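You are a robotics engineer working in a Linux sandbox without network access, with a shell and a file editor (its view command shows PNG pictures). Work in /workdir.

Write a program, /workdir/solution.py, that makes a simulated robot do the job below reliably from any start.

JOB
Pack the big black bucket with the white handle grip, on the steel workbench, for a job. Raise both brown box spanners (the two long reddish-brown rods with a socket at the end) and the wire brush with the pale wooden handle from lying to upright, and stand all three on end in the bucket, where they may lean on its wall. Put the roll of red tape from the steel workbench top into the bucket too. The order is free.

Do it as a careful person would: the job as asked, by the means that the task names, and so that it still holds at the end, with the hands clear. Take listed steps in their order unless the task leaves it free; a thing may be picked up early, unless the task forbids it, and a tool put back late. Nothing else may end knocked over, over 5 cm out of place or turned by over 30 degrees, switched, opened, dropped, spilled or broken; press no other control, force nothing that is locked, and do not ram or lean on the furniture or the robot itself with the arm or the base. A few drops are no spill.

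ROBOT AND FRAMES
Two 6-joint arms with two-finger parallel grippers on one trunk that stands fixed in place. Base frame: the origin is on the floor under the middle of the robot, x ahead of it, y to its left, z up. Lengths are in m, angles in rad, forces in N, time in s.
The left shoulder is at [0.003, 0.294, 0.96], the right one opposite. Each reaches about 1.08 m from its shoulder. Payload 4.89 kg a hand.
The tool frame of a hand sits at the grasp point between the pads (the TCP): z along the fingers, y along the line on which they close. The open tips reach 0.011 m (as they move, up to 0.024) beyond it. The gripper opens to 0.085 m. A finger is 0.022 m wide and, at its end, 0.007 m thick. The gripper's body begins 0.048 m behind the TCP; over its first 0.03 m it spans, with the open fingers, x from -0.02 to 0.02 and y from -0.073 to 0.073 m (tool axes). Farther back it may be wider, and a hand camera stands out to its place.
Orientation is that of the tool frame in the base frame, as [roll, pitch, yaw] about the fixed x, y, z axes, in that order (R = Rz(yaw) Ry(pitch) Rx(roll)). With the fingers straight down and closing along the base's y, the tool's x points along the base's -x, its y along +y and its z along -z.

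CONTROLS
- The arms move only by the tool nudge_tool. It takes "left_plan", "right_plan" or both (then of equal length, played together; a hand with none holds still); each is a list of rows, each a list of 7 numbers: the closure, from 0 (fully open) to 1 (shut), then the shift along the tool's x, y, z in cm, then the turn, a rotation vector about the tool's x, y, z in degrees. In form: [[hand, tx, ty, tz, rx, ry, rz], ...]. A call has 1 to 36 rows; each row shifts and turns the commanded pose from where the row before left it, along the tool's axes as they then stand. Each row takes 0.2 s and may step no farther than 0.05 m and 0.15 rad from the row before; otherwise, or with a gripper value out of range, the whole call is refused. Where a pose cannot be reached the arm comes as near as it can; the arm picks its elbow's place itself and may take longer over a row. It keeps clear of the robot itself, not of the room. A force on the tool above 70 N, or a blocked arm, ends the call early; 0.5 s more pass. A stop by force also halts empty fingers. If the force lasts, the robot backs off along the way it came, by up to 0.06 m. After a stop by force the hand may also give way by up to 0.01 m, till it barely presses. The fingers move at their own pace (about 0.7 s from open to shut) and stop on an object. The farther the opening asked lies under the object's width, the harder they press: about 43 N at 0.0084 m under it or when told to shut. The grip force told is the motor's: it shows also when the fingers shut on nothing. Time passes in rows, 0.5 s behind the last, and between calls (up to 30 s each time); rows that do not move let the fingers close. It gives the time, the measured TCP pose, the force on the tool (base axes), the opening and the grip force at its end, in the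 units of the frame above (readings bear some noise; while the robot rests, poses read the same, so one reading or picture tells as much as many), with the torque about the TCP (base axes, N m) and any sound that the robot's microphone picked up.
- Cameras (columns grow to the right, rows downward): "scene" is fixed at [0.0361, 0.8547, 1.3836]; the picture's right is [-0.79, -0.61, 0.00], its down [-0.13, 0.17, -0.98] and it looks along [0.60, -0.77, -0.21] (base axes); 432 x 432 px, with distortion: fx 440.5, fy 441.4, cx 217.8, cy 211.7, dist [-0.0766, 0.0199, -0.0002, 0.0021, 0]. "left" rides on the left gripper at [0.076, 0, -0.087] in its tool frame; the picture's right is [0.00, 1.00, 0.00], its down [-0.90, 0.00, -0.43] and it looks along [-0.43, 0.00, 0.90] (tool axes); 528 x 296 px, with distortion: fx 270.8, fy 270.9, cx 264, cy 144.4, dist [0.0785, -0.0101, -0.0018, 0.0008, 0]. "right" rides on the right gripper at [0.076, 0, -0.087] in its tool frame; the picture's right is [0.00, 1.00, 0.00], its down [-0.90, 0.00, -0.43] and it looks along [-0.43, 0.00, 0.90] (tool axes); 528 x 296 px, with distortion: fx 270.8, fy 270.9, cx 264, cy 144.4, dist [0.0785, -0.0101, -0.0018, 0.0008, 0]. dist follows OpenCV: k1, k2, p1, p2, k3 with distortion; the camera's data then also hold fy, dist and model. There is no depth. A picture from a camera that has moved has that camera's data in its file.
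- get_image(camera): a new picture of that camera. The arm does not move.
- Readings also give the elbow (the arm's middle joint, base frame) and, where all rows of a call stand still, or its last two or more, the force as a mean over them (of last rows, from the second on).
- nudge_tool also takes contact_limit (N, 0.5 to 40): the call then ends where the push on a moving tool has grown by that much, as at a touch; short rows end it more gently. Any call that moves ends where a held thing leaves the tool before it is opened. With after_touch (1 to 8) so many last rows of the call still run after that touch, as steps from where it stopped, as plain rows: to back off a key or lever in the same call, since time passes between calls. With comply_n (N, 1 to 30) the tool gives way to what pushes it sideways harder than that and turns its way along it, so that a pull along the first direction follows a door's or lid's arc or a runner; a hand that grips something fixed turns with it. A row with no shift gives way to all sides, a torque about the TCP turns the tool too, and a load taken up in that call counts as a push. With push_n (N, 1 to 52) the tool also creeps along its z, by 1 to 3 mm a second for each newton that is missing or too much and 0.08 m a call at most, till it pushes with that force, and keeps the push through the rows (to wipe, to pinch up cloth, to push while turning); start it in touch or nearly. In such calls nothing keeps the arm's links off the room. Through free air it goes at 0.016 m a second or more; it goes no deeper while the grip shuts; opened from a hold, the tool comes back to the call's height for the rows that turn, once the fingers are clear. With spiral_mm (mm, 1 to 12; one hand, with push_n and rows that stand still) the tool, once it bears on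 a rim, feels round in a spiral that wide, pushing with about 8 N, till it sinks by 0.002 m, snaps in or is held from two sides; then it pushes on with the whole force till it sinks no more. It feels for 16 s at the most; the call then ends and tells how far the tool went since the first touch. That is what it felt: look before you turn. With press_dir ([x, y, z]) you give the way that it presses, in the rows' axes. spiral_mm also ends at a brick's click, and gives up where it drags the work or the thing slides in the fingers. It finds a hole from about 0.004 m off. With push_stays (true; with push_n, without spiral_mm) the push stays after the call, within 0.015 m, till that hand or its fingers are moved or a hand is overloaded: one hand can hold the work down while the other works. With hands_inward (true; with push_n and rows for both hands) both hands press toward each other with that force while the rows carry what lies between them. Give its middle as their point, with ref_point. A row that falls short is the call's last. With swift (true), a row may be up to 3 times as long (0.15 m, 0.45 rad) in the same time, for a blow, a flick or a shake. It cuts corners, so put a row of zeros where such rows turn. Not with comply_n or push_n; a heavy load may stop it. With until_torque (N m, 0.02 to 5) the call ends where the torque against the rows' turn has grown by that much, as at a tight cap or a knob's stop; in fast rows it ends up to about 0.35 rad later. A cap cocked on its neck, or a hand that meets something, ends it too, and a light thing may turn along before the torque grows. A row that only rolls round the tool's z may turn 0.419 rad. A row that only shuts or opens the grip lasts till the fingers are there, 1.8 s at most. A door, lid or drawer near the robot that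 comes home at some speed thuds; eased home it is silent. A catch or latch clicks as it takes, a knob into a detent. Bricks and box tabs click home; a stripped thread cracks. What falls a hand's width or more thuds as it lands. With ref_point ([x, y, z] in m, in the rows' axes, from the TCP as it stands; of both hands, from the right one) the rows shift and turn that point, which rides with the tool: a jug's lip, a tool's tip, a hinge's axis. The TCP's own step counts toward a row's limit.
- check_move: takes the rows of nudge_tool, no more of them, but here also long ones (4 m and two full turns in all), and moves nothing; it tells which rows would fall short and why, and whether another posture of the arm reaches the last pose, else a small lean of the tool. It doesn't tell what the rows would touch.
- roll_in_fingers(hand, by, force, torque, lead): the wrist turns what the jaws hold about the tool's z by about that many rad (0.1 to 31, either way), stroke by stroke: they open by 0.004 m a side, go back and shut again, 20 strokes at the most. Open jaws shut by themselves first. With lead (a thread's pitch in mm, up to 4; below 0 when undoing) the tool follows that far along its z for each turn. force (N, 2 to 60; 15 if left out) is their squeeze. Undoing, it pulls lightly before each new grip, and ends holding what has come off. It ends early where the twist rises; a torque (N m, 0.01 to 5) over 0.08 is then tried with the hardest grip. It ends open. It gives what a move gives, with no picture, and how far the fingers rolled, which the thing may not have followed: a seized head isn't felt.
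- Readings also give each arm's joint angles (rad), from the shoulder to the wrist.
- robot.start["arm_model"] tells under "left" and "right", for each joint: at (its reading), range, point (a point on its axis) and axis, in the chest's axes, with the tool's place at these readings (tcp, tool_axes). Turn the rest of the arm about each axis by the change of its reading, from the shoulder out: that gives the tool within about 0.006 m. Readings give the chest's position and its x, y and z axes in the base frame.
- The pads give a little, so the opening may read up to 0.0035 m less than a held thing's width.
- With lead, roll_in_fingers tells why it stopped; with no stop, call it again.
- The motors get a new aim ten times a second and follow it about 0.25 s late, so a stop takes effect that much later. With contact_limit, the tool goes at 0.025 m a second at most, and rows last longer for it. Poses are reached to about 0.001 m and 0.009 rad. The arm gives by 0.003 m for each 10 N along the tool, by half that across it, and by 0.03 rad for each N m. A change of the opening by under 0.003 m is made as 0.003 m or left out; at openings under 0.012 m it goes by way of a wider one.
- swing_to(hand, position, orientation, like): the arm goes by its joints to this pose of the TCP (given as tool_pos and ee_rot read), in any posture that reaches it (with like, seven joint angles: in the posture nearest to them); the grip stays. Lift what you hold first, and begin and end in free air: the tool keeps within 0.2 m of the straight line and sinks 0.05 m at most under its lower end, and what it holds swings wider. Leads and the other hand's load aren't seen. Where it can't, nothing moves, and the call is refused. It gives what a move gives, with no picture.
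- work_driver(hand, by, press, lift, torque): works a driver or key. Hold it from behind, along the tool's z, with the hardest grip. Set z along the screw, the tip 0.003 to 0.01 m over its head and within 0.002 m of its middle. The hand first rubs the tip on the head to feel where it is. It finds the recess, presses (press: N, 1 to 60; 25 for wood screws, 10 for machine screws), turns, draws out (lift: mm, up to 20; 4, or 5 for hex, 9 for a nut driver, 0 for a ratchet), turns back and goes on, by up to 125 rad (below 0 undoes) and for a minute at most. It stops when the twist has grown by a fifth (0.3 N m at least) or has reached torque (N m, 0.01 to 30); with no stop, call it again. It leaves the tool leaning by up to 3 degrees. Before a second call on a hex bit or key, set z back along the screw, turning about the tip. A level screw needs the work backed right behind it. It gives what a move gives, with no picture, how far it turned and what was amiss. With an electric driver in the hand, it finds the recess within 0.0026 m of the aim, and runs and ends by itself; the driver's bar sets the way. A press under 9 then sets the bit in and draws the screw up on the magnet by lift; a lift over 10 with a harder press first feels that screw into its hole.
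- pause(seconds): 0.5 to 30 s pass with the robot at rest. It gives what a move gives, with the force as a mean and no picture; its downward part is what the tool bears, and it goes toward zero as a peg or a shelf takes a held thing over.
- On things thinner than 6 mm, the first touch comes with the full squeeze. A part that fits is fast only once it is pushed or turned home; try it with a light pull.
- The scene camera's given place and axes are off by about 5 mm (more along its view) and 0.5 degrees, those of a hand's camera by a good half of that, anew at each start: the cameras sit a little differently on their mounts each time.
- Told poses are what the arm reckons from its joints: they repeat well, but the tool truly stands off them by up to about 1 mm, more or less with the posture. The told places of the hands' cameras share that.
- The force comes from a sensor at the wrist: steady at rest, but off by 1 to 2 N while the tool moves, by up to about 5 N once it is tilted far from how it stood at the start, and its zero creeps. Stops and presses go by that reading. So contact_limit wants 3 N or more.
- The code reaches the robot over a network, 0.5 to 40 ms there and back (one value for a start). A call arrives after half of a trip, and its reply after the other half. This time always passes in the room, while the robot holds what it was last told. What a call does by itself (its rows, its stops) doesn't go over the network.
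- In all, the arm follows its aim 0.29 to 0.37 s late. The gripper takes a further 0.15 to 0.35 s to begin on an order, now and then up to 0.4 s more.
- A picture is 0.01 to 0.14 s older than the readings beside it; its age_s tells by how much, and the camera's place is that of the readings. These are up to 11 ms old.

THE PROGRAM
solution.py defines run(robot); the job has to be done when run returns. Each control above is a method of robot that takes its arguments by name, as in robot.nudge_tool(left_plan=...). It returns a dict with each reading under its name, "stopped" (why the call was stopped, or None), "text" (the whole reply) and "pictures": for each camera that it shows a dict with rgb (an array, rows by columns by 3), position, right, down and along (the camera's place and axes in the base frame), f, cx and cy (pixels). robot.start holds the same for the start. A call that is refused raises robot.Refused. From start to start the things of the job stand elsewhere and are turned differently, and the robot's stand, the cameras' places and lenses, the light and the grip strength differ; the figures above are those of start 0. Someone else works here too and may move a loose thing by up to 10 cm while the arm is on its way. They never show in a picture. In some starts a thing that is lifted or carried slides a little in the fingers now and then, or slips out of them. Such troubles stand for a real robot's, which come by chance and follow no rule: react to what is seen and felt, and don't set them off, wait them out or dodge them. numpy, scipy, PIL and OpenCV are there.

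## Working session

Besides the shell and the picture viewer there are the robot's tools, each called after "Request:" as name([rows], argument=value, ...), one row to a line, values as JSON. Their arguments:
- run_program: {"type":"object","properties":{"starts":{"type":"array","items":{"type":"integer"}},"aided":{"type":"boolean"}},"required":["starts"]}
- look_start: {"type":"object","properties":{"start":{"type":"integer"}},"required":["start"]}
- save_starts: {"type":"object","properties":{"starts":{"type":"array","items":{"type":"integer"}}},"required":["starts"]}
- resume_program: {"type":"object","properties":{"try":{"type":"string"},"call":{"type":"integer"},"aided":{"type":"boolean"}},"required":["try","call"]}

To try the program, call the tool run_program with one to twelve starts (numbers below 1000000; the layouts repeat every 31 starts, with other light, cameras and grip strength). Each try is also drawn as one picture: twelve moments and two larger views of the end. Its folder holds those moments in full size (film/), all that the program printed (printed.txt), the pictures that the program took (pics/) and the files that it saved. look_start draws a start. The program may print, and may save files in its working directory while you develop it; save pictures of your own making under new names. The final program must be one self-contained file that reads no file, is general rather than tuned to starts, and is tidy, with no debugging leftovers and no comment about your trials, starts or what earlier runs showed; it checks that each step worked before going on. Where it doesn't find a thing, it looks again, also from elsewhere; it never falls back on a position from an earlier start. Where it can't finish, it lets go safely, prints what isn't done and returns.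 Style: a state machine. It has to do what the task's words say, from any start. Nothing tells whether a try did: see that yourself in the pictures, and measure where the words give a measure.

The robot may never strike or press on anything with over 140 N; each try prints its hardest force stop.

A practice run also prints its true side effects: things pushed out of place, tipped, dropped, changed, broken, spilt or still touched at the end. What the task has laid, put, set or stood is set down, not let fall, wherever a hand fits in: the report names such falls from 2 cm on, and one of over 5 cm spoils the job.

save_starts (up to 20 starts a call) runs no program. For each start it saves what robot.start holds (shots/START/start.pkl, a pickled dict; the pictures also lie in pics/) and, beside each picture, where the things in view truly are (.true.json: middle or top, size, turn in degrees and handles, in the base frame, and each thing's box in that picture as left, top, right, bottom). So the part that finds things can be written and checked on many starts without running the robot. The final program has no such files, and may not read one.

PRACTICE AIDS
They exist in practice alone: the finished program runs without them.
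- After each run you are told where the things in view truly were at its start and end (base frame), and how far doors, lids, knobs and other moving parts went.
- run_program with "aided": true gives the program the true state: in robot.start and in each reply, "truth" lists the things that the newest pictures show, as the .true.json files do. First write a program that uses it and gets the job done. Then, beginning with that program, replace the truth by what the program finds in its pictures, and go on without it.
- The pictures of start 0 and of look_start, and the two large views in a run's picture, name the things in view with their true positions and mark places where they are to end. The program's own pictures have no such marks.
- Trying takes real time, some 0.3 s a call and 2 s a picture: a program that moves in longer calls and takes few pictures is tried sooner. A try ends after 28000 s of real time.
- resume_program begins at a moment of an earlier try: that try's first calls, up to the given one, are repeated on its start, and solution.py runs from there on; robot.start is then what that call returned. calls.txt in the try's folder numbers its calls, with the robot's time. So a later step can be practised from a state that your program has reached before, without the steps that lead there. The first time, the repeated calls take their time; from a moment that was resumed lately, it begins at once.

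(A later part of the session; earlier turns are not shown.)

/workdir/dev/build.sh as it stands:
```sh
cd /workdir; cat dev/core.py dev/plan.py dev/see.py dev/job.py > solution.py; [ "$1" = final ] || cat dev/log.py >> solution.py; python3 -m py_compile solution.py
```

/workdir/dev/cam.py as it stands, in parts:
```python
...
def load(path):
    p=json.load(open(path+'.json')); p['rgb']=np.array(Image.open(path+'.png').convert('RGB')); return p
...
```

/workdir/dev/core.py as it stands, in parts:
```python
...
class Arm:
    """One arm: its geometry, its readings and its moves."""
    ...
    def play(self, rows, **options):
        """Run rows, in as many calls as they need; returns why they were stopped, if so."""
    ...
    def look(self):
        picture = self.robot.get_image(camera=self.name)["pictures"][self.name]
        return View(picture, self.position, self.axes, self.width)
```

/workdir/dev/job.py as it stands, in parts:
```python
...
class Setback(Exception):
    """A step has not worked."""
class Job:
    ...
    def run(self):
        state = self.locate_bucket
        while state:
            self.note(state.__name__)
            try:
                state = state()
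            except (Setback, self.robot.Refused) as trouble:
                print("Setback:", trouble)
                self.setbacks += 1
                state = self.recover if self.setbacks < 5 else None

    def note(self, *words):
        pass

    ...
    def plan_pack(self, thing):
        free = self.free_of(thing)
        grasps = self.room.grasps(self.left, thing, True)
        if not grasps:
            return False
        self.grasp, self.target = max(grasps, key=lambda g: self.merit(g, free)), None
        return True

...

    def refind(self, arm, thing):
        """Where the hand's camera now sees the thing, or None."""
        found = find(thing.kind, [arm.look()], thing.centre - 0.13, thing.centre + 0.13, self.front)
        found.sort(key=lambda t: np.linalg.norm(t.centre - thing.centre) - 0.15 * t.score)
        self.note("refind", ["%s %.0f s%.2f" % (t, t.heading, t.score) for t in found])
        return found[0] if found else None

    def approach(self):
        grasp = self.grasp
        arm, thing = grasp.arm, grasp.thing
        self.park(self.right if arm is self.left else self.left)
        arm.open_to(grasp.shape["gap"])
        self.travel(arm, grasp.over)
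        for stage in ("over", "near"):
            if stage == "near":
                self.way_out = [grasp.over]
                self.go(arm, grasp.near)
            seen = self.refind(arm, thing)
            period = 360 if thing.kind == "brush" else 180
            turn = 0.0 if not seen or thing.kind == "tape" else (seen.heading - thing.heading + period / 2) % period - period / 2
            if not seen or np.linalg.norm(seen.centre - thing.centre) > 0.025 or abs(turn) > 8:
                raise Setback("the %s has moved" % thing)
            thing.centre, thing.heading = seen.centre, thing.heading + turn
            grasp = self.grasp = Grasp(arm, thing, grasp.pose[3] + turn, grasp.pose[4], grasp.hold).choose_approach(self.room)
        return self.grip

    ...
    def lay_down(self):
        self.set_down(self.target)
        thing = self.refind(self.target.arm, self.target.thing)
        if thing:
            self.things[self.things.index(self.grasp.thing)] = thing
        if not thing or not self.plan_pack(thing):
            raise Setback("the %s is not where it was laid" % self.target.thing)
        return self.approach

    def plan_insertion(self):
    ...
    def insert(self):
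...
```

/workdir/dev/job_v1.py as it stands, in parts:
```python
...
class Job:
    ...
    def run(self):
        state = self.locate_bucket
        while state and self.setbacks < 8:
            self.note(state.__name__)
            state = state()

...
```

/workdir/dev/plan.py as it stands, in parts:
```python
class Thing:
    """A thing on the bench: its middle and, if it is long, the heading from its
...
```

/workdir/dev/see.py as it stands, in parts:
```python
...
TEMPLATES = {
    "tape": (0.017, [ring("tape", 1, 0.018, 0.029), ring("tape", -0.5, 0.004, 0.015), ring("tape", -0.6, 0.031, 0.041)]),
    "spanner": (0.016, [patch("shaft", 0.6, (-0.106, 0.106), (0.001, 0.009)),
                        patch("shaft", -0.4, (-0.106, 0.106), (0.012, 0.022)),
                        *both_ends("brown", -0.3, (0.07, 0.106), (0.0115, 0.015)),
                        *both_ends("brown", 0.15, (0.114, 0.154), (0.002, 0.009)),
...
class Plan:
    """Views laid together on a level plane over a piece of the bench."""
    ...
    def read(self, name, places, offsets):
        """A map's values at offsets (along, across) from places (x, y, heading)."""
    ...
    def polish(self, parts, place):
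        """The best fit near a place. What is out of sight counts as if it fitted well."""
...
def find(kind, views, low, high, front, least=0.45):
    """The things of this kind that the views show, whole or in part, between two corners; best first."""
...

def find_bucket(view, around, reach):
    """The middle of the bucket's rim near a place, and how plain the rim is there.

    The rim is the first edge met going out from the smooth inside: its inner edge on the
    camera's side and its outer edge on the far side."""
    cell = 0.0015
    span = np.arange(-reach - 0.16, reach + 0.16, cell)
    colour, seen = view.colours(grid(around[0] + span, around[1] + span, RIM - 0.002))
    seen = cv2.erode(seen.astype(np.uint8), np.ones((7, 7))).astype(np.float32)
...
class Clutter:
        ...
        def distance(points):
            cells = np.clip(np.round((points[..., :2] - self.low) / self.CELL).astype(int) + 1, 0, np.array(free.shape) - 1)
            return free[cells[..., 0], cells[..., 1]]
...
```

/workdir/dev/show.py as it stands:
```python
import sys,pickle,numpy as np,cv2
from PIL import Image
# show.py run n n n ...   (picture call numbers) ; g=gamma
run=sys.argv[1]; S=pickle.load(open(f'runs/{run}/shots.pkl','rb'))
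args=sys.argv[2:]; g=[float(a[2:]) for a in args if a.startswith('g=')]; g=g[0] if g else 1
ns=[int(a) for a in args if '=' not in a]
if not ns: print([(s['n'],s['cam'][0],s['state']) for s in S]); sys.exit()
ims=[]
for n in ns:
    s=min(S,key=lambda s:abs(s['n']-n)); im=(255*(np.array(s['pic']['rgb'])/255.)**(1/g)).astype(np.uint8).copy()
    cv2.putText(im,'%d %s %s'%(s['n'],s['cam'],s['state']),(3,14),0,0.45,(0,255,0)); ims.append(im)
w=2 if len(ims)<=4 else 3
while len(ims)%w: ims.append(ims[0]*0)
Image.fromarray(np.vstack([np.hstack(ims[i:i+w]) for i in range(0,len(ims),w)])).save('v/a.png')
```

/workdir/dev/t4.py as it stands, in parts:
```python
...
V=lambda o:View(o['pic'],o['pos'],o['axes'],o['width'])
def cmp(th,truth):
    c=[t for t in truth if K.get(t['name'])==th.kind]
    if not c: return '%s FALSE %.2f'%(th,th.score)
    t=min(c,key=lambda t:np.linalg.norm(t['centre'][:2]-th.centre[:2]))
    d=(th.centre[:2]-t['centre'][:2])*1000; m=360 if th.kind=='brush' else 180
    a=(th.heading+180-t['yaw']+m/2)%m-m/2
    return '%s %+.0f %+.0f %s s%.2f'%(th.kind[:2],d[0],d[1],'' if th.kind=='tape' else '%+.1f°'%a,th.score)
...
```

Request:
run_program(starts=[0], aided=true)

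```text
start 0: the program ran to its end; ended at 300 s after 149 calls; force stops 0; side effects: none; picture: runs/010_start0/film.png
truly, at the start (base frame, m): box spanner middle [0.853, -0.445, 0.865], turned -89.0 degrees; bucket middle [0.76, 0.36, 0.982], turned -90.0 degrees; box spanner middle [0.86, -0.085, 0.865], turned -90.0 degrees; wire brush middle [0.718, -0.137, 0.87], turned -75.0 degrees; insulating tape middle [0.756, 0.062, 0.859], turned 81.0 degrees; bucket handle middle [0.627, 0.36, 1.088], turned to 93.0 degrees (shut 93.0, open -93.0)
truly, at the end (base frame, m): box spanner middle [0.854, -0.445, 0.865], turned -89.0 degrees; bucket middle [0.758, 0.359, 0.982], turned -91.0 degrees; box spanner middle [0.86, -0.085, 0.865], turned -90.0 degrees; wire brush middle [0.822, -0.29, 0.87], turned -93.0 degrees; insulating tape middle [0.726, 0.348, 0.863], turned 17.0 degrees; industrial plug middle [0.956, -0.235, 0.878], turned -80.0 degrees; channel rail middle [0.96, -0.41, 0.87], turned -82.0 degrees; brass nipple middle [0.95, -0.12, 0.88], turned -90.0 degrees; fuse middle [1.06, -0.33, 0.87], turned -30.0 degrees; cable gland middle [1.05, -0.22, 0.872], turned -90.0 degrees; right workbench drawer middle [0.877, -0.22, 0.705], slid to 0.0 (shut 0.0, open 0.36); bucket handle middle [0.626, 0.362, 1.088], turned to 93.0 degrees (shut 93.0, open -93.0); ball valve lever middle [0.967, -0.008, 0.904], turned to 0.0 degrees (shut 0.0, open 90.0); shackle middle [1.122, -0.47, 0.857], turned -50.0 degrees; open carton middle [1.04, -0.58, 0.885], turned -65.0 degrees; tapping saddle middle [1.084, -0.059, 0.915], turned -10.0 degrees
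truly, parts that move: bucket handle turns from 93 (shut) to -93 (open) degrees: 93 at the start, 93 to 93 on the way, 93 at the end; bench vice jaw slides from 0 (shut) to 80 (open) mm: 60 at the start, 60 to 60 on the way, 60 at the end; ball valve lever turns from 0 (shut) to 90 (open) degrees: 0 at the start, 0 to 0 on the way, 0 at the end; right workbench drawer slides from 0 (shut) to 360 (open) mm: 0 at the start, 0 to 0 on the way, 0 at the end; left workbench drawer slides from 0 (shut) to 360 (open) mm: 0 at the start, 0 to 0 on the way, 0 at the end; carton flap turns from -90 (shut) to 172 (open) degrees: 115.6 at the start, 20 to 115.6 on the way, 20 at the end
 45.   25.  ] 1 0.117
[134 271s] bucket [0.7568 0.3625 0.    ] 0.6423570606589112
[134 271s] travel left [  0.72   0.39   1.37 300.    25.  ] 3 0.045
[137 281s] bucket [0.7629 0.3606 0.    ] 0.5924934785594637
[137 281s] survey
[137 281s] travel left [  0.42   0.45   1.34 180.     0.  ] 3 0.047
[138 286s] travel right [  0.71  -0.44   1.24 180.     6.  ] 1 0.138
[140 290s] travel right [  0.7   -0.2    1.24 180.     6.  ] 1 0.062
[142 292s] travel right [  0.62  -0.03   1.24 180.     6.  ] 1 0.060
[144 294s] things ['brush at (0.819, -0.288) 86 s0.88', 'spanner at (0.853, -0.447) 90 s0.75', 'spanner at (0.860, -0.089) 90 s0.64']
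[144 294s] choose
[144 294s] relay rating 0.101 ('brush at (0.762, -0.248)', 105, array([  0.77 ,  -0.277,   0.891, 285.   ,  20.   ]))
[144 294s] approach
[145 295s] travel right [  0.82  -0.32   1.08 266.4   20.  ] 1 0.058
[147 299s] refind ['brush at (0.823, -0.287) 87 s0.74']
[149 300s] refind ['brush at (0.816, -0.359) 264 s0.56']
Setback: the brush at (0.823, -0.287) has moved
..................................................























































































































































































































































































































































































































































































































































































































































































































































































































































































































































































































































































































































































































































































































































































































































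packed ['tape'] setbacks 5
```

```bash
cd /workdir; sed -i "s/print('.'\*50+'\\\\n'\*1400+'packed'/print('.'*1700+'\\\\n'+'packed'/" dev/log.py; tail -2 dev/log.py; grep -v '^$' runs/010_start0/printed.txt | grep -v 'travel right.*1.24 ' | cut -c1-170 | head -110
```

```text
    _pk.dump(j.spy.shots,open('shots.pkl','wb'))
    import sys; print('.'*1700+'\n'+'packed',j.packed,'setbacks',j.setbacks)
[0 0s] locate_bucket
      T 2 spanner [0.853, -0.445, 0.865] yaw -89.0 tilt 0 [0.849, 0.881]
      T 2 bucket [0.76, 0.36, 0.982] yaw -90.0 tilt 0 [0.85, 1.115]
      T 2 spanner [0.86, -0.085, 0.865] yaw -90.0 tilt 0 [0.849, 0.881]
      T 2 brush [0.718, -0.137, 0.87] yaw -75.0 tilt 0 [0.85, 0.89]
      T 2 tape [0.756, 0.062, 0.859] yaw 81.0 tilt 0 [0.85, 0.869]
[2 2s] bucket [0.762  0.3583 0.    ] 0.4875968823956981
[2 2s] inspect
[2 2s] travel right [  0.36  -0.56   1.3  180.     0.  ] 1 0.290
[4 7s] travel left [ 0.72  0.34  1.37 45.   25.  ] 3 0.048
[6 12s] bucket [0.76   0.3627 0.    ] 0.6157970831441124
[6 12s] travel left [  0.73   0.39   1.37 300.    25.  ] 3 0.041
[9 22s] bucket [0.7647 0.3622 0.    ] 0.5835182634674448
[9 22s] survey
[9 22s] travel left [  0.42   0.45   1.34 180.     0.  ] 3 0.050
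[16 35s] things ['tape at (0.757, 0.062) 360 s0.70', 'brush at (0.714, -0.135) 105 s0.89', 'spanner at (0.852, -0.446) 91 s0.80', 'spanner at (0.860, -0.084) 89 s0.71']
[16 35s] choose
[16 35s] relay rating 0.101 ('tape at (0.777, -0.008)', 0, array([  0.777,  -0.008,   0.876, 180.   ,   0.   ]))
[16 35s] approach
[17 39s] travel right [  0.72   0.04   1.07 180.     0.  ] 1 0.055
[19 40s] refind ['tape at (0.755, 0.061) 357 s0.76']
[21 42s] refind ['tape at (0.756, 0.061) 360 s0.76']
[21 42s] grip
[24 48s] width 0.0604
   !! call 25 t 50.4 stopped: stopped in row 9 (right hand): the held thing left the tool; the commanded pose is now the measured one
   ~~ call 25 ['heard: thud']
Setback: stopped in row 9 (right hand): the held thing left the tool; the commanded pose is now the measured one
[25 50s] recover
[28 56s] inspect
[28 56s] travel right [  0.36  -0.56   1.3  180.     0.  ] 1 0.063
[30 62s] travel left [ 0.72  0.34  1.37 45.   25.  ] 1 0.113
      T 32 tape [0.727, 0.041, 0.859] yaw 96.0 tilt 0 [0.85, 0.869]
[32 67s] bucket [0.7583 0.3636 0.    ] 0.6291795012100966
[32 67s] travel left [  0.73   0.39   1.37 300.    25.  ] 3 0.046
[35 77s] bucket [0.7651 0.3624 0.    ] 0.5949872224276312
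[35 77s] survey
[35 77s] travel left [  0.42   0.45   1.34 180.     0.  ] 3 0.046
[42 89s] things ['tape at (0.728, 0.042) 357 s0.71', 'brush at (0.715, -0.135) 105 s0.89', 'spanner at (0.852, -0.446) 91 s0.82', 'spanner at (0.859, -0.086) 90 s0.73']
[42 89s] choose
[42 89s] approach
[42 89s] travel right [  0.36  -0.56   1.3  180.     0.  ] 1 0.058
[44 95s] travel left [  0.73   0.04   1.07 225.   -14.  ] 1 0.059
[46 98s] refind ['tape at (0.731, 0.041) 1 s0.75']
[48 100s] refind ['tape at (0.732, 0.040) 359 s0.69']
[48 100s] grip
[51 105s] width 0.058
      T 53 tape [0.729, 0.039, 1.048] yaw 91.0 tilt 3 [1.036, 1.06]
      in hand off [4. 0. 0.] along 3 tilt 3 expected 0
[53 108s] insert
[53 108s] way [  0.74    0.342   0.892 153.     20.5  ] room 0.006
[53 108s] travel left [  0.72   0.34   1.2  153.    20.5 ] 3 0.010
      T 55 tape [0.711, 0.349, 1.18] yaw 22.0 tilt 29 [1.152, 1.208]
      in hand off [ 3. -0.  1.] along 2 tilt 29 expected 34
      T 57 tape [0.728, 0.347, 0.978] yaw 21.0 tilt 25 [0.952, 1.004]
      in hand off [ 3. -0.  2.] along 3 tilt 25 expected 34
[58 126s] set [ 0.0014 -0.0006 -0.0013  0.3645 -0.2172] True 0.0576 [-0.4, 0.4, -0.1]
      T 59 tape [0.73, 0.347, 0.877] yaw 21.0 tilt 24 [0.851, 0.903]
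      in hand off [3. 0. 1.] along 3 tilt 24 expected 34
      T 61 tape [0.728, 0.348, 0.864] yaw 18.0 tilt 0 [0.854, 0.873]
      in hand off [ 0.  1. 14.] along -3 tilt 0 expected 34
[62 131s] inspect
[63 132s] travel left [ 0.72  0.34  1.37 45.   25.  ] 3 0.006
[65 136s] bucket [0.7569 0.3622 0.    ] 0.639997563824847
[65 136s] travel left [  0.73   0.39   1.37 300.    25.  ] 3 0.044
[68 147s] bucket [0.763  0.3608 0.    ] 0.5935888453117018
[68 147s] survey
[68 147s] travel left [  0.42   0.45   1.34 180.     0.  ] 3 0.046
[75 159s] things ['brush at (0.715, -0.136) 105 s0.89', 'spanner at (0.852, -0.446) 91 s0.80', 'spanner at (0.859, -0.087) 90 s0.74']
[75 159s] choose
[75 159s] relay rating 0.102 ('brush at (0.762, -0.279)', 90, array([ 0.762, -0.309,  0.891, 90.   , 35.   ]))
[75 159s] approach
[76 161s] travel right [  0.72  -0.16   1.08 104.6   35.  ] 1 0.060
[78 164s] refind ['brush at (0.716, -0.134) 105 s0.93']
[80 166s] refind ['brush at (0.717, -0.132) 105 s0.92']
[80 166s] grip
[83 172s] width 0.03
      T 85 brush [0.719, -0.137, 1.06] yaw -75.0 tilt 4 [1.031, 1.088]
      in hand off [-4.  1. -3.] along -5 tilt 4 expected 0
[85 174s] lay_down
[85 174s] travel right [ 0.76 -0.31  1.08 90.   35.  ] 1 0.066
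   !! call 86 t 175.4 stopped: stopped in row 4 (right hand): the held thing left the tool; the commanded pose is now the measured one
Setback: stopped in row 4 (right hand): the held thing left the tool; the commanded pose is now the measured one
[86 175s] recover
[88 178s] inspect
[88 178s] travel right [  0.36  -0.56   1.3  180.     0.  ] 1 0.069
[90 182s] travel left [ 0.72  0.34  1.37 45.   25.  ] 1 0.118
      T 92 brush [0.822, -0.29, 0.87] yaw -93.0 tilt 0 [0.85, 0.89]
[92 188s] bucket [0.7572 0.3619 0.    ] 0.6374499648419313
[92 188s] travel left [  0.72   0.39   1.37 300.    25.  ] 3 0.045
[95 198s] bucket [0.7638 0.3607 0.    ] 0.5982849075727633
[95 198s] survey
[95 198s] travel left [  0.42   0.45   1.34 180.     0.  ] 3 0.046
[102 209s] things ['brush at (0.819, -0.288) 87 s0.87', 'spanner at (0.854, -0.446) 89 s0.75', 'spanner at (0.860, -0.088) 90 s0.63']
[102 209s] choose
[102 209s] relay rating 0.101 ('brush at (0.762, -0.249)', 105, array([  0.77 ,  -0.278,   0.891, 285.   ,  20.   ]))
[102 209s] approach
[103 211s] travel right [  0.82  -0.32   1.08 266.6   20.  ] 1 0.066
[105 214s] refind ['brush at (0.823, -0.287) 87 s0.75']
[107 216s] refind ['brush at (0.816, -0.360) 265 s0.56']
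Setback: the brush at (0.823, -0.287) has moved
[107 216s] recover
[109 218s] inspect
[109 218s] travel right [  0.36  -0.56   1.3  180.     0.  ] 1 0.068
[111 223s] travel left [ 0.72  0.34  1.37 45.   25.  ] 1 0.117
[113 228s] bucket [0.7564 0.3624 0.    ] 0.6439997470558462
[113 228s] travel left [  0.72   0.39   1.37 300.    25.  ] 3 0.045
[116 238s] bucket [0.7639 0.3605 0.    ] 0.5894881956188587
[116 238s] survey
[116 238s] travel left [  0.42   0.45   1.34 180.     0.  ] 3 0.050
[123 251s] things ['brush at (0.819, -0.288) 86 s0.87', 'spanner at (0.853, -0.446) 90 s0.75', 'spanner at (0.860, -0.088) 90 s0.63']
```

```bash
cd /workdir; sed -n '22,28p;83,88p' runs/010_start0/calls.txt | cut -c1-400; python3 dev/show.py 010_start0 6 9 65 53 57 85 105 107 92 g=1.3
```

```text
22 42.7 s nudge_tool
23 45.4 s nudge_tool
24 47.5 s nudge_tool
25 50.4 s nudge_tool
26 51.2 s nudge_tool
27 52.9 s nudge_tool
28 56.4 s nudge_tool
83 171.6 s nudge_tool
84 174.1 s nudge_tool
85 174.1 s get_image
86 175.4 s nudge_tool
87 176.3 s nudge_tool
88 178.0 s nudge_tool
```

View /workdir/v/a.png

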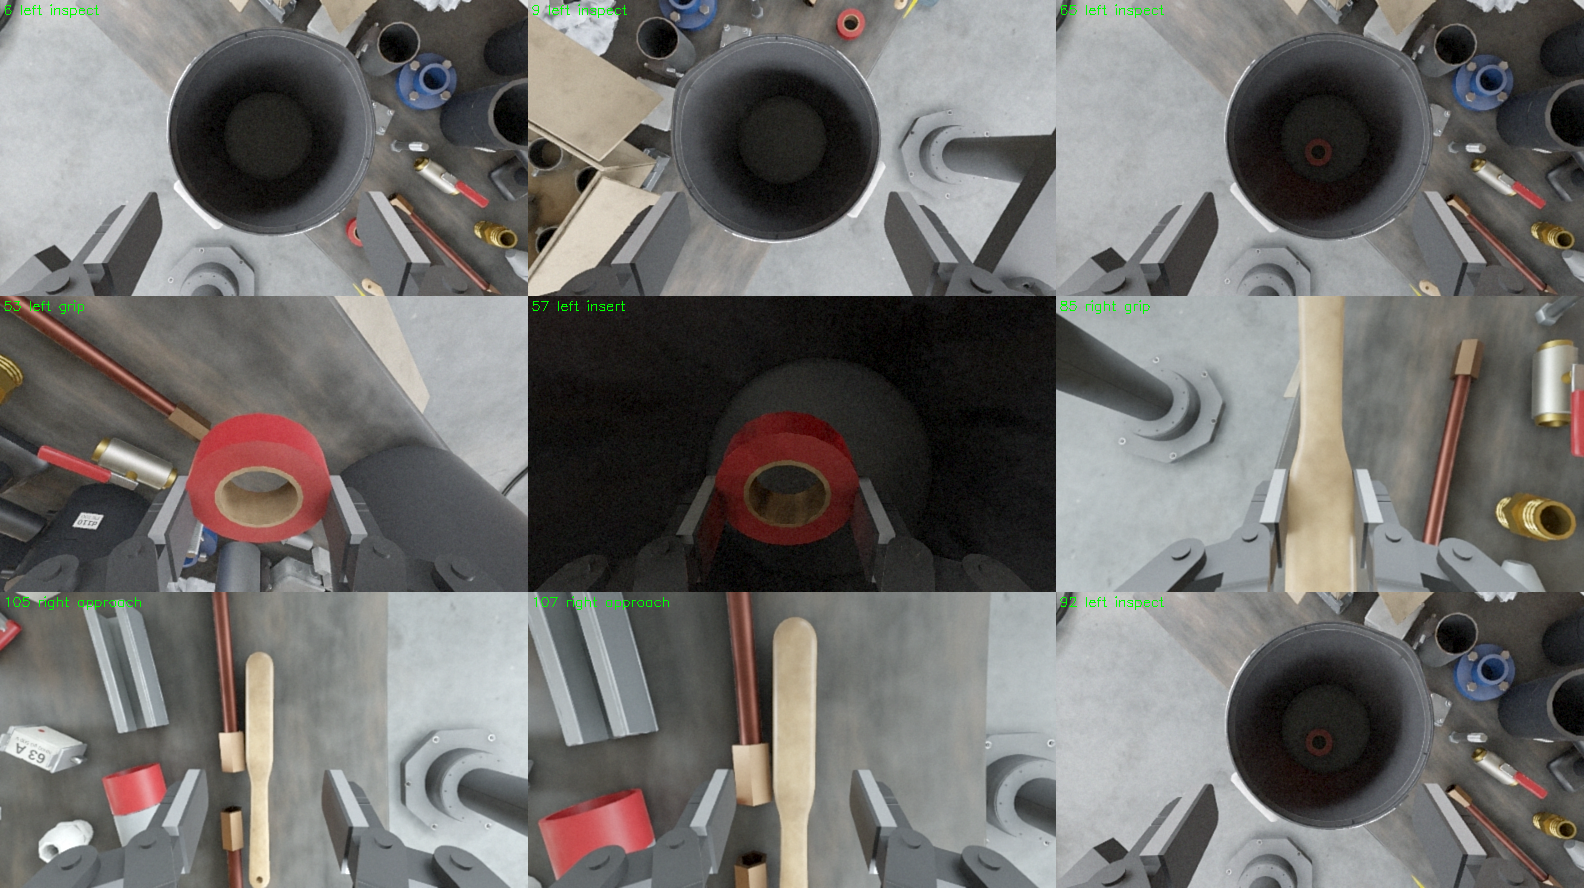

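```bash
cd /workdir
cat dev/core.py > solution.py; cat >> solution.py <<'E'
def run(robot):
    a=Arm(robot,'right'); a.closure=1.0
    def rep(tag):
        o=robot.get_image(camera='right'); t=[t for t in o['truth'] if t['name']=='wire brush']
        r=a.reading
        print(tag,r['time'],'w',a.width,'F',r['right_gripper_force'],t and (np.round(1000*(np.array(t[0]['centre'])-a.position)@a.axes),t[0]['tilt']),r['stopped'])
    rep('start')
    for i in range(6):
        a.play([[1,0,2 if i%2 else -2,0,0,0,0]]*2); rep(i)
    for i in range(4):
        a.play([[1,4 if i%2 else -4,0,0,0,0,0]]*3); rep(i)
E
```

```text
(no output)
```

Request:
resume_program(try="010_start0", call=84, aided=true)

```text
start 0: the program ran to its end; ended at 186 s after 21 calls; force stops 0; side effects: wire brush is still touched; picture: runs/011_start0/film.png
truly, at the start (base frame, m): box spanner middle [0.853, -0.445, 0.865], turned -89.0 degrees; bucket middle [0.76, 0.36, 0.982], turned -90.0 degrees; box spanner middle [0.86, -0.085, 0.865], turned -90.0 degrees; wire brush middle [0.718, -0.137, 0.87], turned -75.0 degrees; insulating tape middle [0.756, 0.062, 0.859], turned 81.0 degrees; bucket handle middle [0.627, 0.36, 1.088], turned to 93.0 degrees (shut 93.0, open -93.0)
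truly, at the end (base frame, m): box spanner middle [0.853, -0.445, 0.865], turned -89.0 degrees; bucket middle [0.758, 0.359, 0.982], turned -91.0 degrees; box spanner middle [0.86, -0.085, 0.865], turned -90.0 degrees; wire brush middle [0.719, -0.138, 1.061], turned -75.0 degrees; insulating tape middle [0.726, 0.348, 0.863], turned 17.0 degrees; brass nipple middle [0.95, -0.12, 0.88], turned -90.0 degrees; industrial plug middle [0.956, -0.235, 0.878], turned -80.0 degrees; bucket handle middle [0.626, 0.362, 1.088], turned to 93.0 degrees (shut 93.0, open -93.0); ball valve lever middle [0.967, -0.008, 0.904], turned to 0.0 degrees (shut 0.0, open 90.0); ball valve middle [0.96, 0.04, 0.87], turned -82.0 degrees; cable gland middle [1.05, -0.22, 0.872], turned -90.0 degrees; channel rail middle [0.96, -0.41, 0.87], turned -82.0 degrees; tapping saddle middle [1.084, -0.059, 0.915], turned -10.0 degrees; right workbench drawer middle [0.877, -0.22, 0.705], slid to 0.0 (shut 0.0, open 0.36); hex bolt middle [0.95, 0.14, 0.905], turned -90.0 degrees; fuse middle [1.06, -0.33, 0.87], turned -30.0 degrees
truly, parts that move: bucket handle turns from 93 (shut) to -93 (open) degrees: 93 at the start, 93 to 93 on the way, 93 at the end; bench vice jaw slides from 0 (shut) to 80 (open) mm: 60 at the start, 60 to 60 on the way, 60 at the end; ball valve lever turns from 0 (shut) to 90 (open) degrees: 0 at the start, 0 to 0 on the way, 0 at the end; left workbench drawer slides from 0 (shut) to 360 (open) mm: 0 at the start, 0 to 0 on the way, 0 at the end; right workbench drawer slides from 0 (shut) to 360 (open) mm: 0 at the start, 0 to 0 on the way, 0 at the end; carton flap turns from -90 (shut) to 172 (open) degrees: 115.6 at the start, 115.6 to 115.6 on the way, 115.6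 at the end
start 174.1 w 0.03 F 42.5 (array([ 9.,  1., 31.]), 4) None
0 175.2 w 0.03 F 42.8 (array([ 8.,  0., 30.]), 7) None
1 176.3 w 0.03 F 42.9 (array([ 8., -0., 30.]), 11) None
2 177.4 w 0.03 F 43.1 (array([ 8., -0., 30.]), 11) None
3 178.5 w 0.03 F 43.0 (array([ 8.,  1., 30.]), 11) None
4 179.6 w 0.03 F 43.4 (array([ 9.,  0., 30.]), 11) None
5 180.7 w 0.03 F 42.8 (array([ 8.,  0., 31.]), 11) None
0 182.0 w 0.03 F 42.8 (array([ 8.,  0., 30.]), 11) None
1 183.3 w 0.03 F 42.8 (array([ 8., -0., 30.]), 11) None
2 184.6 w 0.03 F 42.7 (array([ 8.,  0., 30.]), 11) None
3 185.9 w 0.03 F 43.0 (array([ 8., -0., 30.]), 14) None
```

```bash
cd /workdir
python3 - <<'E'
s=open('dev/see.py').read()
s=s.replace('''def find_bucket(''','''def find_again(thing, view, front):
    """The thing as the view shows it, if it still lies about where it was."""
    height, parts = TEMPLATES[thing.kind]
    plan = Plan([view], thing.centre - 0.22, thing.centre + 0.22, height, front)
    place, score = plan.polish(parts, np.array([*thing.centre[:2], thing.heading]))
    again = Thing(thing.kind, place, place[2], score)
    rivals = [other.score for other in find(thing.kind, [view], thing.centre - 0.12, thing.centre + 0.12, front)
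              if again.distance(other.centre) < 0.005]
    stayed = np.linalg.norm(again.centre - thing.centre) < 0.025
    return again if stayed and score > max([0.53] + rivals) - 0.1 else None


def find_bucket(''')
open('dev/see.py','w').write(s)
s=open('dev/job.py').read()
a=s.index('    def refind('); b=s.index('    def approach(')
s=s[:a]+'''    def refind(self, arm, thing):
        seen = find_again(thing, arm.look(), self.front)
        self.note("refind", seen and "%s %.0f s%.2f" % (seen, seen.heading, seen.score))
        if not seen:
            raise Setback("the %s is no longer there" % thing)
        return seen

'''+s[b:]
a=s.index('            period = 360'); b=s.index('            thing.centre, thing.heading = seen.centre')
s=s[:a]+'''            turn = 0.0 if thing.kind == "tape" else seen.heading - thing.heading
'''+s[b:]
s=s.replace('''        if thing:
            self.things[self.things.index(self.grasp.thing)] = thing
        if not thing or not self.plan_pack(thing):
            raise Setback("the %s is not where it was laid" % self.target.thing)
        return self.approach
''','''        self.things[self.things.index(self.grasp.thing)] = thing
        return self.approach if self.plan_pack(thing) else self.survey
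''')
s=s.replace("self.setbacks < 5","self.setbacks < 8")
open('dev/job.py','w').write(s)
E
python3 - <<'E'
import sys;sys.path.insert(0,'dev')
from t4 import *
S=pickle.load(open('runs/010_start0/shots.pkl','rb'))
for s in S:
    if s['n'] in (105,107):
        t=find_again(Thing('brush',(.819,-.288),87),V(s),.66); print(t and cmp(t,s['truth']))
E
sh dev/build.sh
```

```text
br +2 +3 -0.4° s0.74
br +2 +14 -0.6° s0.58
```

Request:
run_program(starts=[1,2,3,4,5,6], aided=true)

```text
start 1: the program ran to its end; ended at 542 s after 264 calls; force stops 0; side effects: none; picture: runs/012_start1/film.png
truly, at the start (base frame, m): box spanner middle [0.81, -0.415, 0.865], turned -90.0 degrees; bucket middle [0.71, 0.36, 0.982], turned -90.0 degrees; box spanner middle [0.807, -0.011, 0.865], turned 91.0 degrees; wire brush middle [0.74, -0.048, 0.87], turned -84.0 degrees; insulating tape middle [0.703, 0.164, 0.859], turned -67.0 degrees; bucket handle middle [0.577, 0.36, 1.088], turned to 93.0 degrees (shut 93.0, open -93.0)
truly, at the end (base frame, m): box spanner middle [0.814, 0.382, 1.009], turned -142.0 degrees; bucket middle [0.71, 0.359, 0.982], turned -90.0 degrees; box spanner middle [0.71, 0.447, 1.007], turned 90.0 degrees; wire brush middle [0.76, 0.277, 0.985], turned 120.0 degrees; insulating tape middle [0.691, 0.336, 0.863], turned 63.0 degrees; bucket handle middle [0.578, 0.358, 1.088], turned to 93.0 degrees (shut 93.0, open -93.0)
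truly, parts that move: bucket handle turns from 93 (shut) to -93 (open) degrees: 93 at the start, 93 to 93 on the way, 93 at the end; bench vice jaw slides from 0 (shut) to 80 (open) mm: 60 at the start, 60 to 60 on the way, 60 at the end; ball valve lever turns from 0 (shut) to 90 (open) degrees: 0 at the start, 0 to 0 on the way, 0 at the end; carton flap turns from -90 (shut) to 172 (open) degrees: 115.6 at the start, 20 to 115.6 on the way, 115.6 at the end; bench vice screw turns from 0 (shut) to 4800 (open) degrees: 3600 at the start, 3600 to 3600 on the way, 3600 at the end; carton flap turns from -90 (shut) to 172 (open) degrees: 115.6 at the start, 115.6 to 115.6 on the way, 115.6 at the end; carton flap turns from -90 (shut) to 172 (open) degrees: 125.5 at the start, 125.5 to 125.5 on the way, 125.5 at the end
ng -18 tilt 37 expected 79
      in hand off [75. 86. 26.] along 74 tilt 76 expected 79
      T 256 spanner [0.814, 0.382, 1.009] yaw -141.0 tilt 83 [0.853, 1.166]
      T 256 spanner [0.71, 0.447, 1.007] yaw 90.0 tilt 76 [0.852, 1.161]
      in hand off [12. -4. 75.] along 58 tilt 83 expected 79
      in hand off [78. 86. 24.] along 76 tilt 76 expected 79
[256 517s] out room 0.032
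[257 519s] inspect
[258 521s] travel left [ 0.67  0.34  1.37 45.   25.  ] 3 0.068
[260 527s] bucket [0.7124 0.3611 0.    ] 0.6554230002153296
[260 527s] travel left [  0.68   0.39   1.37 300.    25.  ] 3 0.045
[263 537s] bucket [0.711  0.3552 0.    ] 0.6467604790206749
[263 537s] finish
[263 537s] travel left [  0.42   0.45   1.34 180.     0.  ] 1 0.124
....................................................................................................................................................................................................................................................................................................................................................................................................................................................................................................................................................................................................................................................................................................................................................................................................................................................................................................................................................................................................................................................................................................................................................................................................................................................................................................................................................................................................................................................................................................................................................................................................................................................................................................................................................................
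packed ['tape', 'brush', 'spanner', 'spanner'] setbacks 2

start 2: the program ran to its end; ended at 762 s after 389 calls; force stops 0; side effects: none; picture: runs/012_start2/film.png
truly, at the start (base frame, m): box spanner middle [0.76, -0.415, 0.865], turned -90.0 degrees; bucket middle [0.66, 0.36, 0.982], turned -90.0 degrees; box spanner middle [0.76, -0.085, 0.865], turned -90.0 degrees; wire brush middle [0.667, -0.174, 0.87], turned 83.0 degrees; insulating tape middle [0.625, 0.109, 0.859], turned 56.0 degrees; bucket handle middle [0.527, 0.36, 1.088], turned to 93.0 degrees (shut 93.0, open -93.0)
truly, at the end (base frame, m): box spanner middle [0.744, 0.377, 1.006], turned -168.0 degrees; bucket middle [0.66, 0.36, 0.982], turned -90.0 degrees; box spanner middle [0.661, 0.446, 1.006], turned -90.0 degrees; wire brush middle [0.706, 0.276, 0.986], turned 120.0 degrees; insulating tape middle [0.63, 0.347, 0.863], turned -106.0 degrees; bucket handle middle [0.527, 0.36, 1.088], turned to 93.0 degrees (shut 93.0, open -93.0); bench vice jaw middle [0.614, -0.68, 0.953], slid to 0.06 (shut 0.0, open 0.08)
truly, parts that move: bucket handle turns from 93 (shut) to -93 (open) degrees: 93 at the start, 93 to 93 on the way, 93 at the end; bench vice jaw slides from 0 (shut) to 80 (open) mm: 60 at the start, 60 to 60 on the way, 60 at the end; ball valve lever turns from 0 (shut) to 90 (open) degrees: 0 at the start, 0 to 0 on the way, 0 at the end; carton flap turns from -90 (shut) to 172 (open) degrees: 115.6 at the start, 20 to 115.6 on the way, 20 at the end; carton flap turns from -90 (shut) to 172 (open) degrees: 115.6 at the start, 115.6 to 115.6 on the way, 115.6 at the end; carton flap turns from -90 (shut) to 172 (open) degrees: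 125.5 at the start, 125.5 to 125.5 on the way, 125.5 at the end; bench vice screw turns from 0 (shut) to 4800 (open) degrees: 3600 at the start, 3600 to 3600 on the way, 3600 at the end
w -165.0 tilt 85 [0.852, 1.163]
      in hand off [-1.  0. -1.] along -1 tilt 85 expected 76
      in hand off [ 44.  85. -32.] along 13 tilt 107 expected 76
      T 381 spanner [0.744, 0.377, 1.006] yaw -168.0 tilt 85 [0.852, 1.16]
      in hand off [-6. -2.  4.] along -2 tilt 85 expected 76
      in hand off [ 45.  86. -32.] along 13 tilt 107 expected 76
[381 738s] out room 0.013
[382 740s] inspect
[383 741s] travel left [ 0.62  0.33  1.37 45.   25.  ] 1 0.077
[385 747s] bucket [0.6646 0.358  0.    ] 0.6569709471150676
[385 747s] travel left [  0.62   0.39   1.37 300.    25.  ] 3 0.050
[388 757s] bucket [0.6571 0.3568 0.    ] 0.6431098186353272
[388 757s] finish
[388 757s] travel left [  0.42   0.45   1.34 180.     0.  ] 1 0.196
................................................................................................................................................................................................................................................................................................................................................................................................................................................................................................................................................................................................................................................................................................................................................................................................................................................................................................................................................................................................................................................................................................................................................................................................................................................................................................................................................................................................................................................................................................................................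....................................................................................................................................................................................................................................
packed ['tape', 'brush', 'spanner', 'spanner'] setbacks 6

start 3: the program ran to its end; ended at 420 s after 203 calls; force stops 0; side effects: none; picture: runs/012_start3/film.png
truly, at the start (base frame, m): box spanner middle [0.729, -0.455, 0.865], turned -109.0 degrees; bucket middle [0.71, 0.31, 0.982], turned -90.0 degrees; box spanner middle [0.738, -0.131, 0.865], turned -75.0 degrees; wire brush middle [0.632, -0.132, 0.87], turned -83.0 degrees; insulating tape middle [0.805, 0.093, 0.859], turned 19.0 degrees; bucket handle middle [0.577, 0.31, 1.088], turned to 93.0 degrees (shut 93.0, open -93.0)
truly, at the end (base frame, m): box spanner middle [0.729, -0.455, 0.865], turned -109.0 degrees; bucket middle [0.71, 0.31, 0.982], turned -90.0 degrees; box spanner middle [0.738, -0.131, 0.865], turned -75.0 degrees; wire brush middle [0.692, -0.125, 0.868], turned -83.0 degrees; insulating tape middle [0.686, 0.291, 0.863], turned -27.0 degrees; ball valve lever middle [0.917, -0.058, 0.904], turned to 0.0 degrees (shut 0.0, open 90.0); brass nipple middle [0.9, -0.17, 0.88], turned -90.0 degrees; bucket handle middle [0.577, 0.31, 1.088], turned to 93.0 degrees (shut 93.0, open -93.0); ball valve middle [0.91, -0.01, 0.87], turned -82.0 degrees; hex bolt middle [0.9, 0.09, 0.905], turned -90.0 degrees; industrial plug middle [0.906, -0.285, 0.878], turned -80.0 degrees; tapping saddle middle [1.034, -0.109, 0.915], turned -10.0 degrees; earthing clamp middle [0.91, 0.17, 0.864], turned -70.0 degrees; cable gland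 middle [1.0, -0.27, 0.872], turned -90.0 degrees; fusion coupler middle [1.055, 0.012, 0.914], turned -60.0 degrees
truly, parts that move: bucket handle turns from 93 (shut) to -93 (open) degrees: 93 at the start, 93 to 93 on the way, 93 at the end; bench vice jaw slides from 0 (shut) to 80 (open) mm: 60 at the start, 60 to 60 on the way, 60 at the end; ball valve lever turns from 0 (shut) to 90 (open) degrees: 0 at the start, 0 to 0 on the way, 0 at the end; carton flap turns from -90 (shut) to 172 (open) degrees: 115.6 at the start, 115.6 to 115.6 on the way, 115.6 at the end
t [0.714  0.3096 0.    ] 0.6325165249982887
[193 402s] survey
[193 402s] travel left [  0.42   0.45   1.34 180.     0.  ] 1 0.139
[194 407s] travel right [  0.66  -0.49   1.24 180.     6.  ] 1 0.229
[196 410s] travel right [  0.66  -0.25   1.24 180.     6.  ] 1 0.225
[198 412s] travel right [  0.63  -0.04   1.24 180.     6.  ] 1 0.066
[200 414s] things ['brush at (0.676, -0.128) 277 s0.56', 'spanner at (0.727, -0.457) 71 s0.84', 'spanner at (0.736, -0.130) 105 s0.63']
[200 414s] choose
[200 414s] relay rating 0.080 ('brush at (0.679, -0.300)', 90, array([  0.679,  -0.33 ,   0.891, 270.   ,  20.   ]))
[200 414s] approach
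[201 416s] travel right [ 0.67 -0.1   1.08 96.6  20.  ] 1 0.068
[203 420s] refind None
Setback: the brush at (0.676, -0.128) is no longer there
....................................................................................................................................................................................................................................................................................................................................................................................................................................................................................................................................................................................................................................................................................................................................................................................................................................................................................................................................................................................................................................................................................................................................................................................................................................................................................................................................................................................................................................................................................................................................................................................................................................................................................................................................................................
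packed ['tape'] setbacks 8

start 4: the program ran to its end; ended at 420 s after 210 calls; force stops 0; side effects: none; picture: runs/012_start4/film.png
truly, at the start (base frame, m): box spanner middle [0.713, -0.443, 0.865], turned -118.0 degrees; bucket middle [0.66, 0.41, 0.982], turned -90.0 degrees; box spanner middle [0.76, -0.035, 0.865], turned -90.0 degrees; wire brush middle [0.602, -0.002, 0.87], turned -101.0 degrees; insulating tape middle [0.691, 0.129, 0.859], turned 79.0 degrees; bucket handle middle [0.527, 0.41, 1.088], turned to 93.0 degrees (shut 93.0, open -93.0)
truly, at the end (base frame, m): box spanner middle [0.658, 0.496, 1.009], turned 55.0 degrees; bucket middle [0.658, 0.412, 0.982], turned -90.0 degrees; box spanner middle [0.738, 0.434, 1.009], turned 56.0 degrees; wire brush middle [0.695, 0.352, 0.986], turned 119.0 degrees; insulating tape middle [0.62, 0.396, 0.863], turned 37.0 degrees; bucket handle middle [0.525, 0.412, 1.088], turned to 93.0 degrees (shut 93.0, open -93.0); bench vice jaw middle [0.614, -0.63, 0.953], slid to 0.06 (shut 0.0, open 0.08); bench vice screw middle [0.474, -0.63, 0.874], turned to 3600.0 degrees (shut 0.0, open 4800.0)
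truly, parts that move: bucket handle turns from 93 (shut) to -93 (open) degrees: 93 at the start, 93 to 93 on the way, 93 at the end; bench vice jaw slides from 0 (shut) to 80 (open) mm: 60 at the start, 60 to 60 on the way, 60 at the end; bench vice screw turns from 0 (shut) to 4800 (open) degrees: 3600 at the start, 3600 to 3600 on the way, 3600 at the end; ball valve lever turns from 0 (shut) to 90 (open) degrees: 0 at the start, 0 to 0 on the way, 0 at the end; carton flap turns from -90 (shut) to 172 (open) degrees: 115.6 at the start, 20 to 115.6 on the way, 20 at the end; carton flap turns from -90 (shut) to 172 (open) degrees: 115.6 at the start, 115.6 to 115.6 on the way, 115.6 at the end; carton flap turns from -90 (shut) to 172 (open) degrees: 125.5 at the start, 125.5 to 125.5 on the way, 125.5 at the end
4, 1.009] yaw -152.0 tilt 91 [0.854, 1.164]
      T 200 brush [0.698, 0.346, 0.987] yaw 120.0 tilt 84 [0.853, 1.121]
      in hand off [ 50.  81. -30.] along 19 tilt 90 expected 76
      in hand off [2. 0. 5.] along 5 tilt 91 expected 76
      in hand off [ 50.  81. -31.] along 19 tilt 90 expected 76
      in hand off [1. 1. 6.] along 5 tilt 90 expected 76
[202 396s] out room 0.014
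[203 398s] inspect
[204 400s] travel left [ 0.62  0.39  1.37 45.   25.  ] 1 0.071
[206 405s] bucket [0.6598 0.4115 0.    ] 0.6194922160217197
[206 405s] travel left [  0.62   0.44   1.37 300.    25.  ] 3 0.046
[209 415s] bucket [0.6589 0.4141 0.    ] 0.5798418177708929
[209 415s] finish
[209 415s] travel left [  0.42   0.45   1.34 180.     0.  ] 1 0.184
....................................................................................................................................................................................................................................................................................................................................................................................................................................................................................................................................................................................................................................................................................................................................................................................................................................................................................................................................................................................................................................................................................................................................................................................................................................................................................................................................................................................................................................................................................................................................................................................................................................................................................................................................................................
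packed ['tape', 'brush', 'spanner', 'spanner'] setbacks 0

start 5: the program ran to its end; ended at 424 s after 211 calls; force stops 0; side effects: none; picture: runs/012_start5/film.png
truly, at the start (base frame, m): box spanner middle [0.81, -0.415, 0.865], turned -90.0 degrees; bucket middle [0.71, 0.36, 0.982], turned -90.0 degrees; box spanner middle [0.829, -0.001, 0.865], turned -88.0 degrees; wire brush middle [0.726, -0.076, 0.87], turned 82.0 degrees; insulating tape middle [0.639, 0.151, 0.859], turned -50.0 degrees; bucket handle middle [0.577, 0.36, 1.088], turned to 93.0 degrees (shut 93.0, open -93.0)
truly, at the end (base frame, m): box spanner middle [0.713, 0.447, 1.007], turned -90.0 degrees; bucket middle [0.71, 0.36, 0.982], turned -90.0 degrees; box spanner middle [0.796, 0.38, 1.007], turned -166.0 degrees; wire brush middle [0.758, 0.277, 0.986], turned 120.0 degrees; insulating tape middle [0.678, 0.343, 0.863], turned -92.0 degrees; bucket handle middle [0.577, 0.36, 1.088], turned to 93.0 degrees (shut 93.0, open -93.0)
truly, parts that move: bucket handle turns from 93 (shut) to -93 (open) degrees: 93 at the start, 93 to 93 on the way, 93 at the end; bench vice jaw slides from 0 (shut) to 80 (open) mm: 60 at the start, 60 to 60 on the way, 60 at the end; ball valve lever turns from 0 (shut) to 90 (open) degrees: 0 at the start, 0 to 0 on the way, 0 at the end; left workbench drawer slides from 0 (shut) to 360 (open) mm: 0 at the start, 0 to 0 on the way, 0 at the end; right workbench drawer slides from 0 (shut) to 360 (open) mm: 0 at the start, 0 to 0 on the way, 0 at the end; carton flap turns from -90 (shut) to 172 (open) degrees: 115.6 at the start, 20 to 115.6 on the way, 20 at the end; carton flap turns from -90 (shut)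 to 172 (open) degrees: 115.6 at the start, 115.6 to 115.6 on the way, 115.6 at the end; carton flap turns from -90 (shut) to 172 (open) degrees: 125.5 at the start, 125.5 to 125.5 on the way, 125.5 at the end
8] yaw -165.0 tilt 76 [0.854, 1.162]
      in hand off [ 42.  86. -38.] along 8 tilt 74 expected 76
      in hand off [-6. -0. -5.] along -7 tilt 76 expected 76
      T 203 spanner [0.796, 0.38, 1.007] yaw -166.0 tilt 74 [0.854, 1.16]
      in hand off [ 42.  86. -38.] along 8 tilt 73 expected 76
      in hand off [-9. -0. -1.] along -7 tilt 74 expected 76
[203 398s] out room 0.014
[204 401s] inspect
[205 403s] travel left [ 0.67  0.34  1.37 45.   25.  ] 3 0.076
[207 409s] bucket [0.7145 0.3605 0.    ] 0.6452330116660543
[207 409s] travel left [  0.68   0.39   1.37 300.    25.  ] 3 0.044
[210 419s] bucket [0.7079 0.3572 0.    ] 0.5743098923177745
[210 419s] finish
[210 419s] travel left [  0.42   0.45   1.34 180.     0.  ] 1 0.124
.........................................................................................................................................................................................................................................................................................................................................................................................................................................................................................................................................................................................................................................................................................................................................................................................................................................................................................................................................................................................................................................................................................................................................................................................................................................................................................................................................................................................................................................................................................................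...........................................................................................................................................................................................................................................................
packed ['tape', 'brush', 'spanner', 'spanner'] setbacks 0

start 6: the program ran to its end; ended at 484 s after 236 calls; force stops 0; side effects: none; picture: runs/012_start6/film.png
truly, at the start (base frame, m): box spanner middle [0.747, -0.442, 0.865], turned -95.0 degrees; bucket middle [0.71, 0.36, 0.982], turned -90.0 degrees; box spanner middle [0.81, -0.085, 0.865], turned -90.0 degrees; wire brush middle [0.715, -0.083, 0.87], turned -85.0 degrees; insulating tape middle [0.768, 0.122, 0.859], turned 171.0 degrees; bucket handle middle [0.577, 0.36, 1.088], turned to 93.0 degrees (shut 93.0, open -93.0)
truly, at the end (base frame, m): box spanner middle [0.71, 0.447, 1.006], turned -88.0 degrees; bucket middle [0.71, 0.36, 0.982], turned -90.0 degrees; box spanner middle [0.793, 0.384, 1.007], turned -164.0 degrees; wire brush middle [0.761, 0.279, 0.985], turned 121.0 degrees; insulating tape middle [0.682, 0.345, 0.863], turned 130.0 degrees; bucket handle middle [0.577, 0.36, 1.088], turned to 93.0 degrees (shut 93.0, open -93.0)
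truly, parts that move: bucket handle turns from 93 (shut) to -93 (open) degrees: 93 at the start, 93 to 93 on the way, 93 at the end; bench vice jaw slides from 0 (shut) to 80 (open) mm: 60 at the start, 60 to 60 on the way, 60 at the end; ball valve lever turns from 0 (shut) to 90 (open) degrees: 0 at the start, 0 to 0 on the way, 0 at the end; right workbench drawer slides from 0 (shut) to 360 (open) mm: 0 at the start, 0 to 0 on the way, 0 at the end; carton flap turns from -90 (shut) to 172 (open) degrees: 115.6 at the start, 20 to 115.6 on the way, 20 at the end; carton flap turns from -90 (shut) to 172 (open) degrees: 115.6 at the start, 115.6 to 115.6 on the way, 115.6 at the end; carton flap turns from -90 (shut) to 172 (open) degrees: 125.5 at the start, 125.5 to 125.5 on the way, 125.5 at the end; bench vice screw turns from 0 (shut) to 4800 (open) degrees: 3600 at the start, 3600 to 3600 on the way, 3600 at the end
yaw -164.0 tilt 75 [0.854, 1.161]
      in hand off [ 48.  82. -35.] along 14 tilt 73 expected 76
      in hand off [-1.  0. -1.] along -1 tilt 75 expected 76
      T 228 spanner [0.793, 0.384, 1.007] yaw -164.0 tilt 74 [0.854, 1.16]
      in hand off [ 48.  82. -35.] along 15 tilt 73 expected 76
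      in hand off [-4. -0.  2.] along -2 tilt 74 expected 76
[228 459s] out room 0.014
[229 462s] inspect
[230 463s] travel left [ 0.67  0.34  1.37 45.   25.  ] 3 0.070
[232 469s] bucket [0.7102 0.362  0.    ] 0.6801451176182767
[232 469s] travel left [  0.68   0.39   1.37 300.    25.  ] 3 0.050
[235 479s] bucket [0.7151 0.3613 0.    ] 0.6444494123676135
[235 479s] finish
[235 479s] travel left [  0.42   0.45   1.34 180.     0.  ] 1 0.120
....................................................................................................................................................................................................................................................................................................................................................................................................................................................................................................................................................................................................................................................................................................................................................................................................................................................................................................................................................................................................................................................................................................................................................................................................................................................................................................................................................................................................................................................................................................................................................................................................................................................................................................................................................................
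packed ['tape', 'brush', 'spanner', 'spanner'] setbacks 1
```

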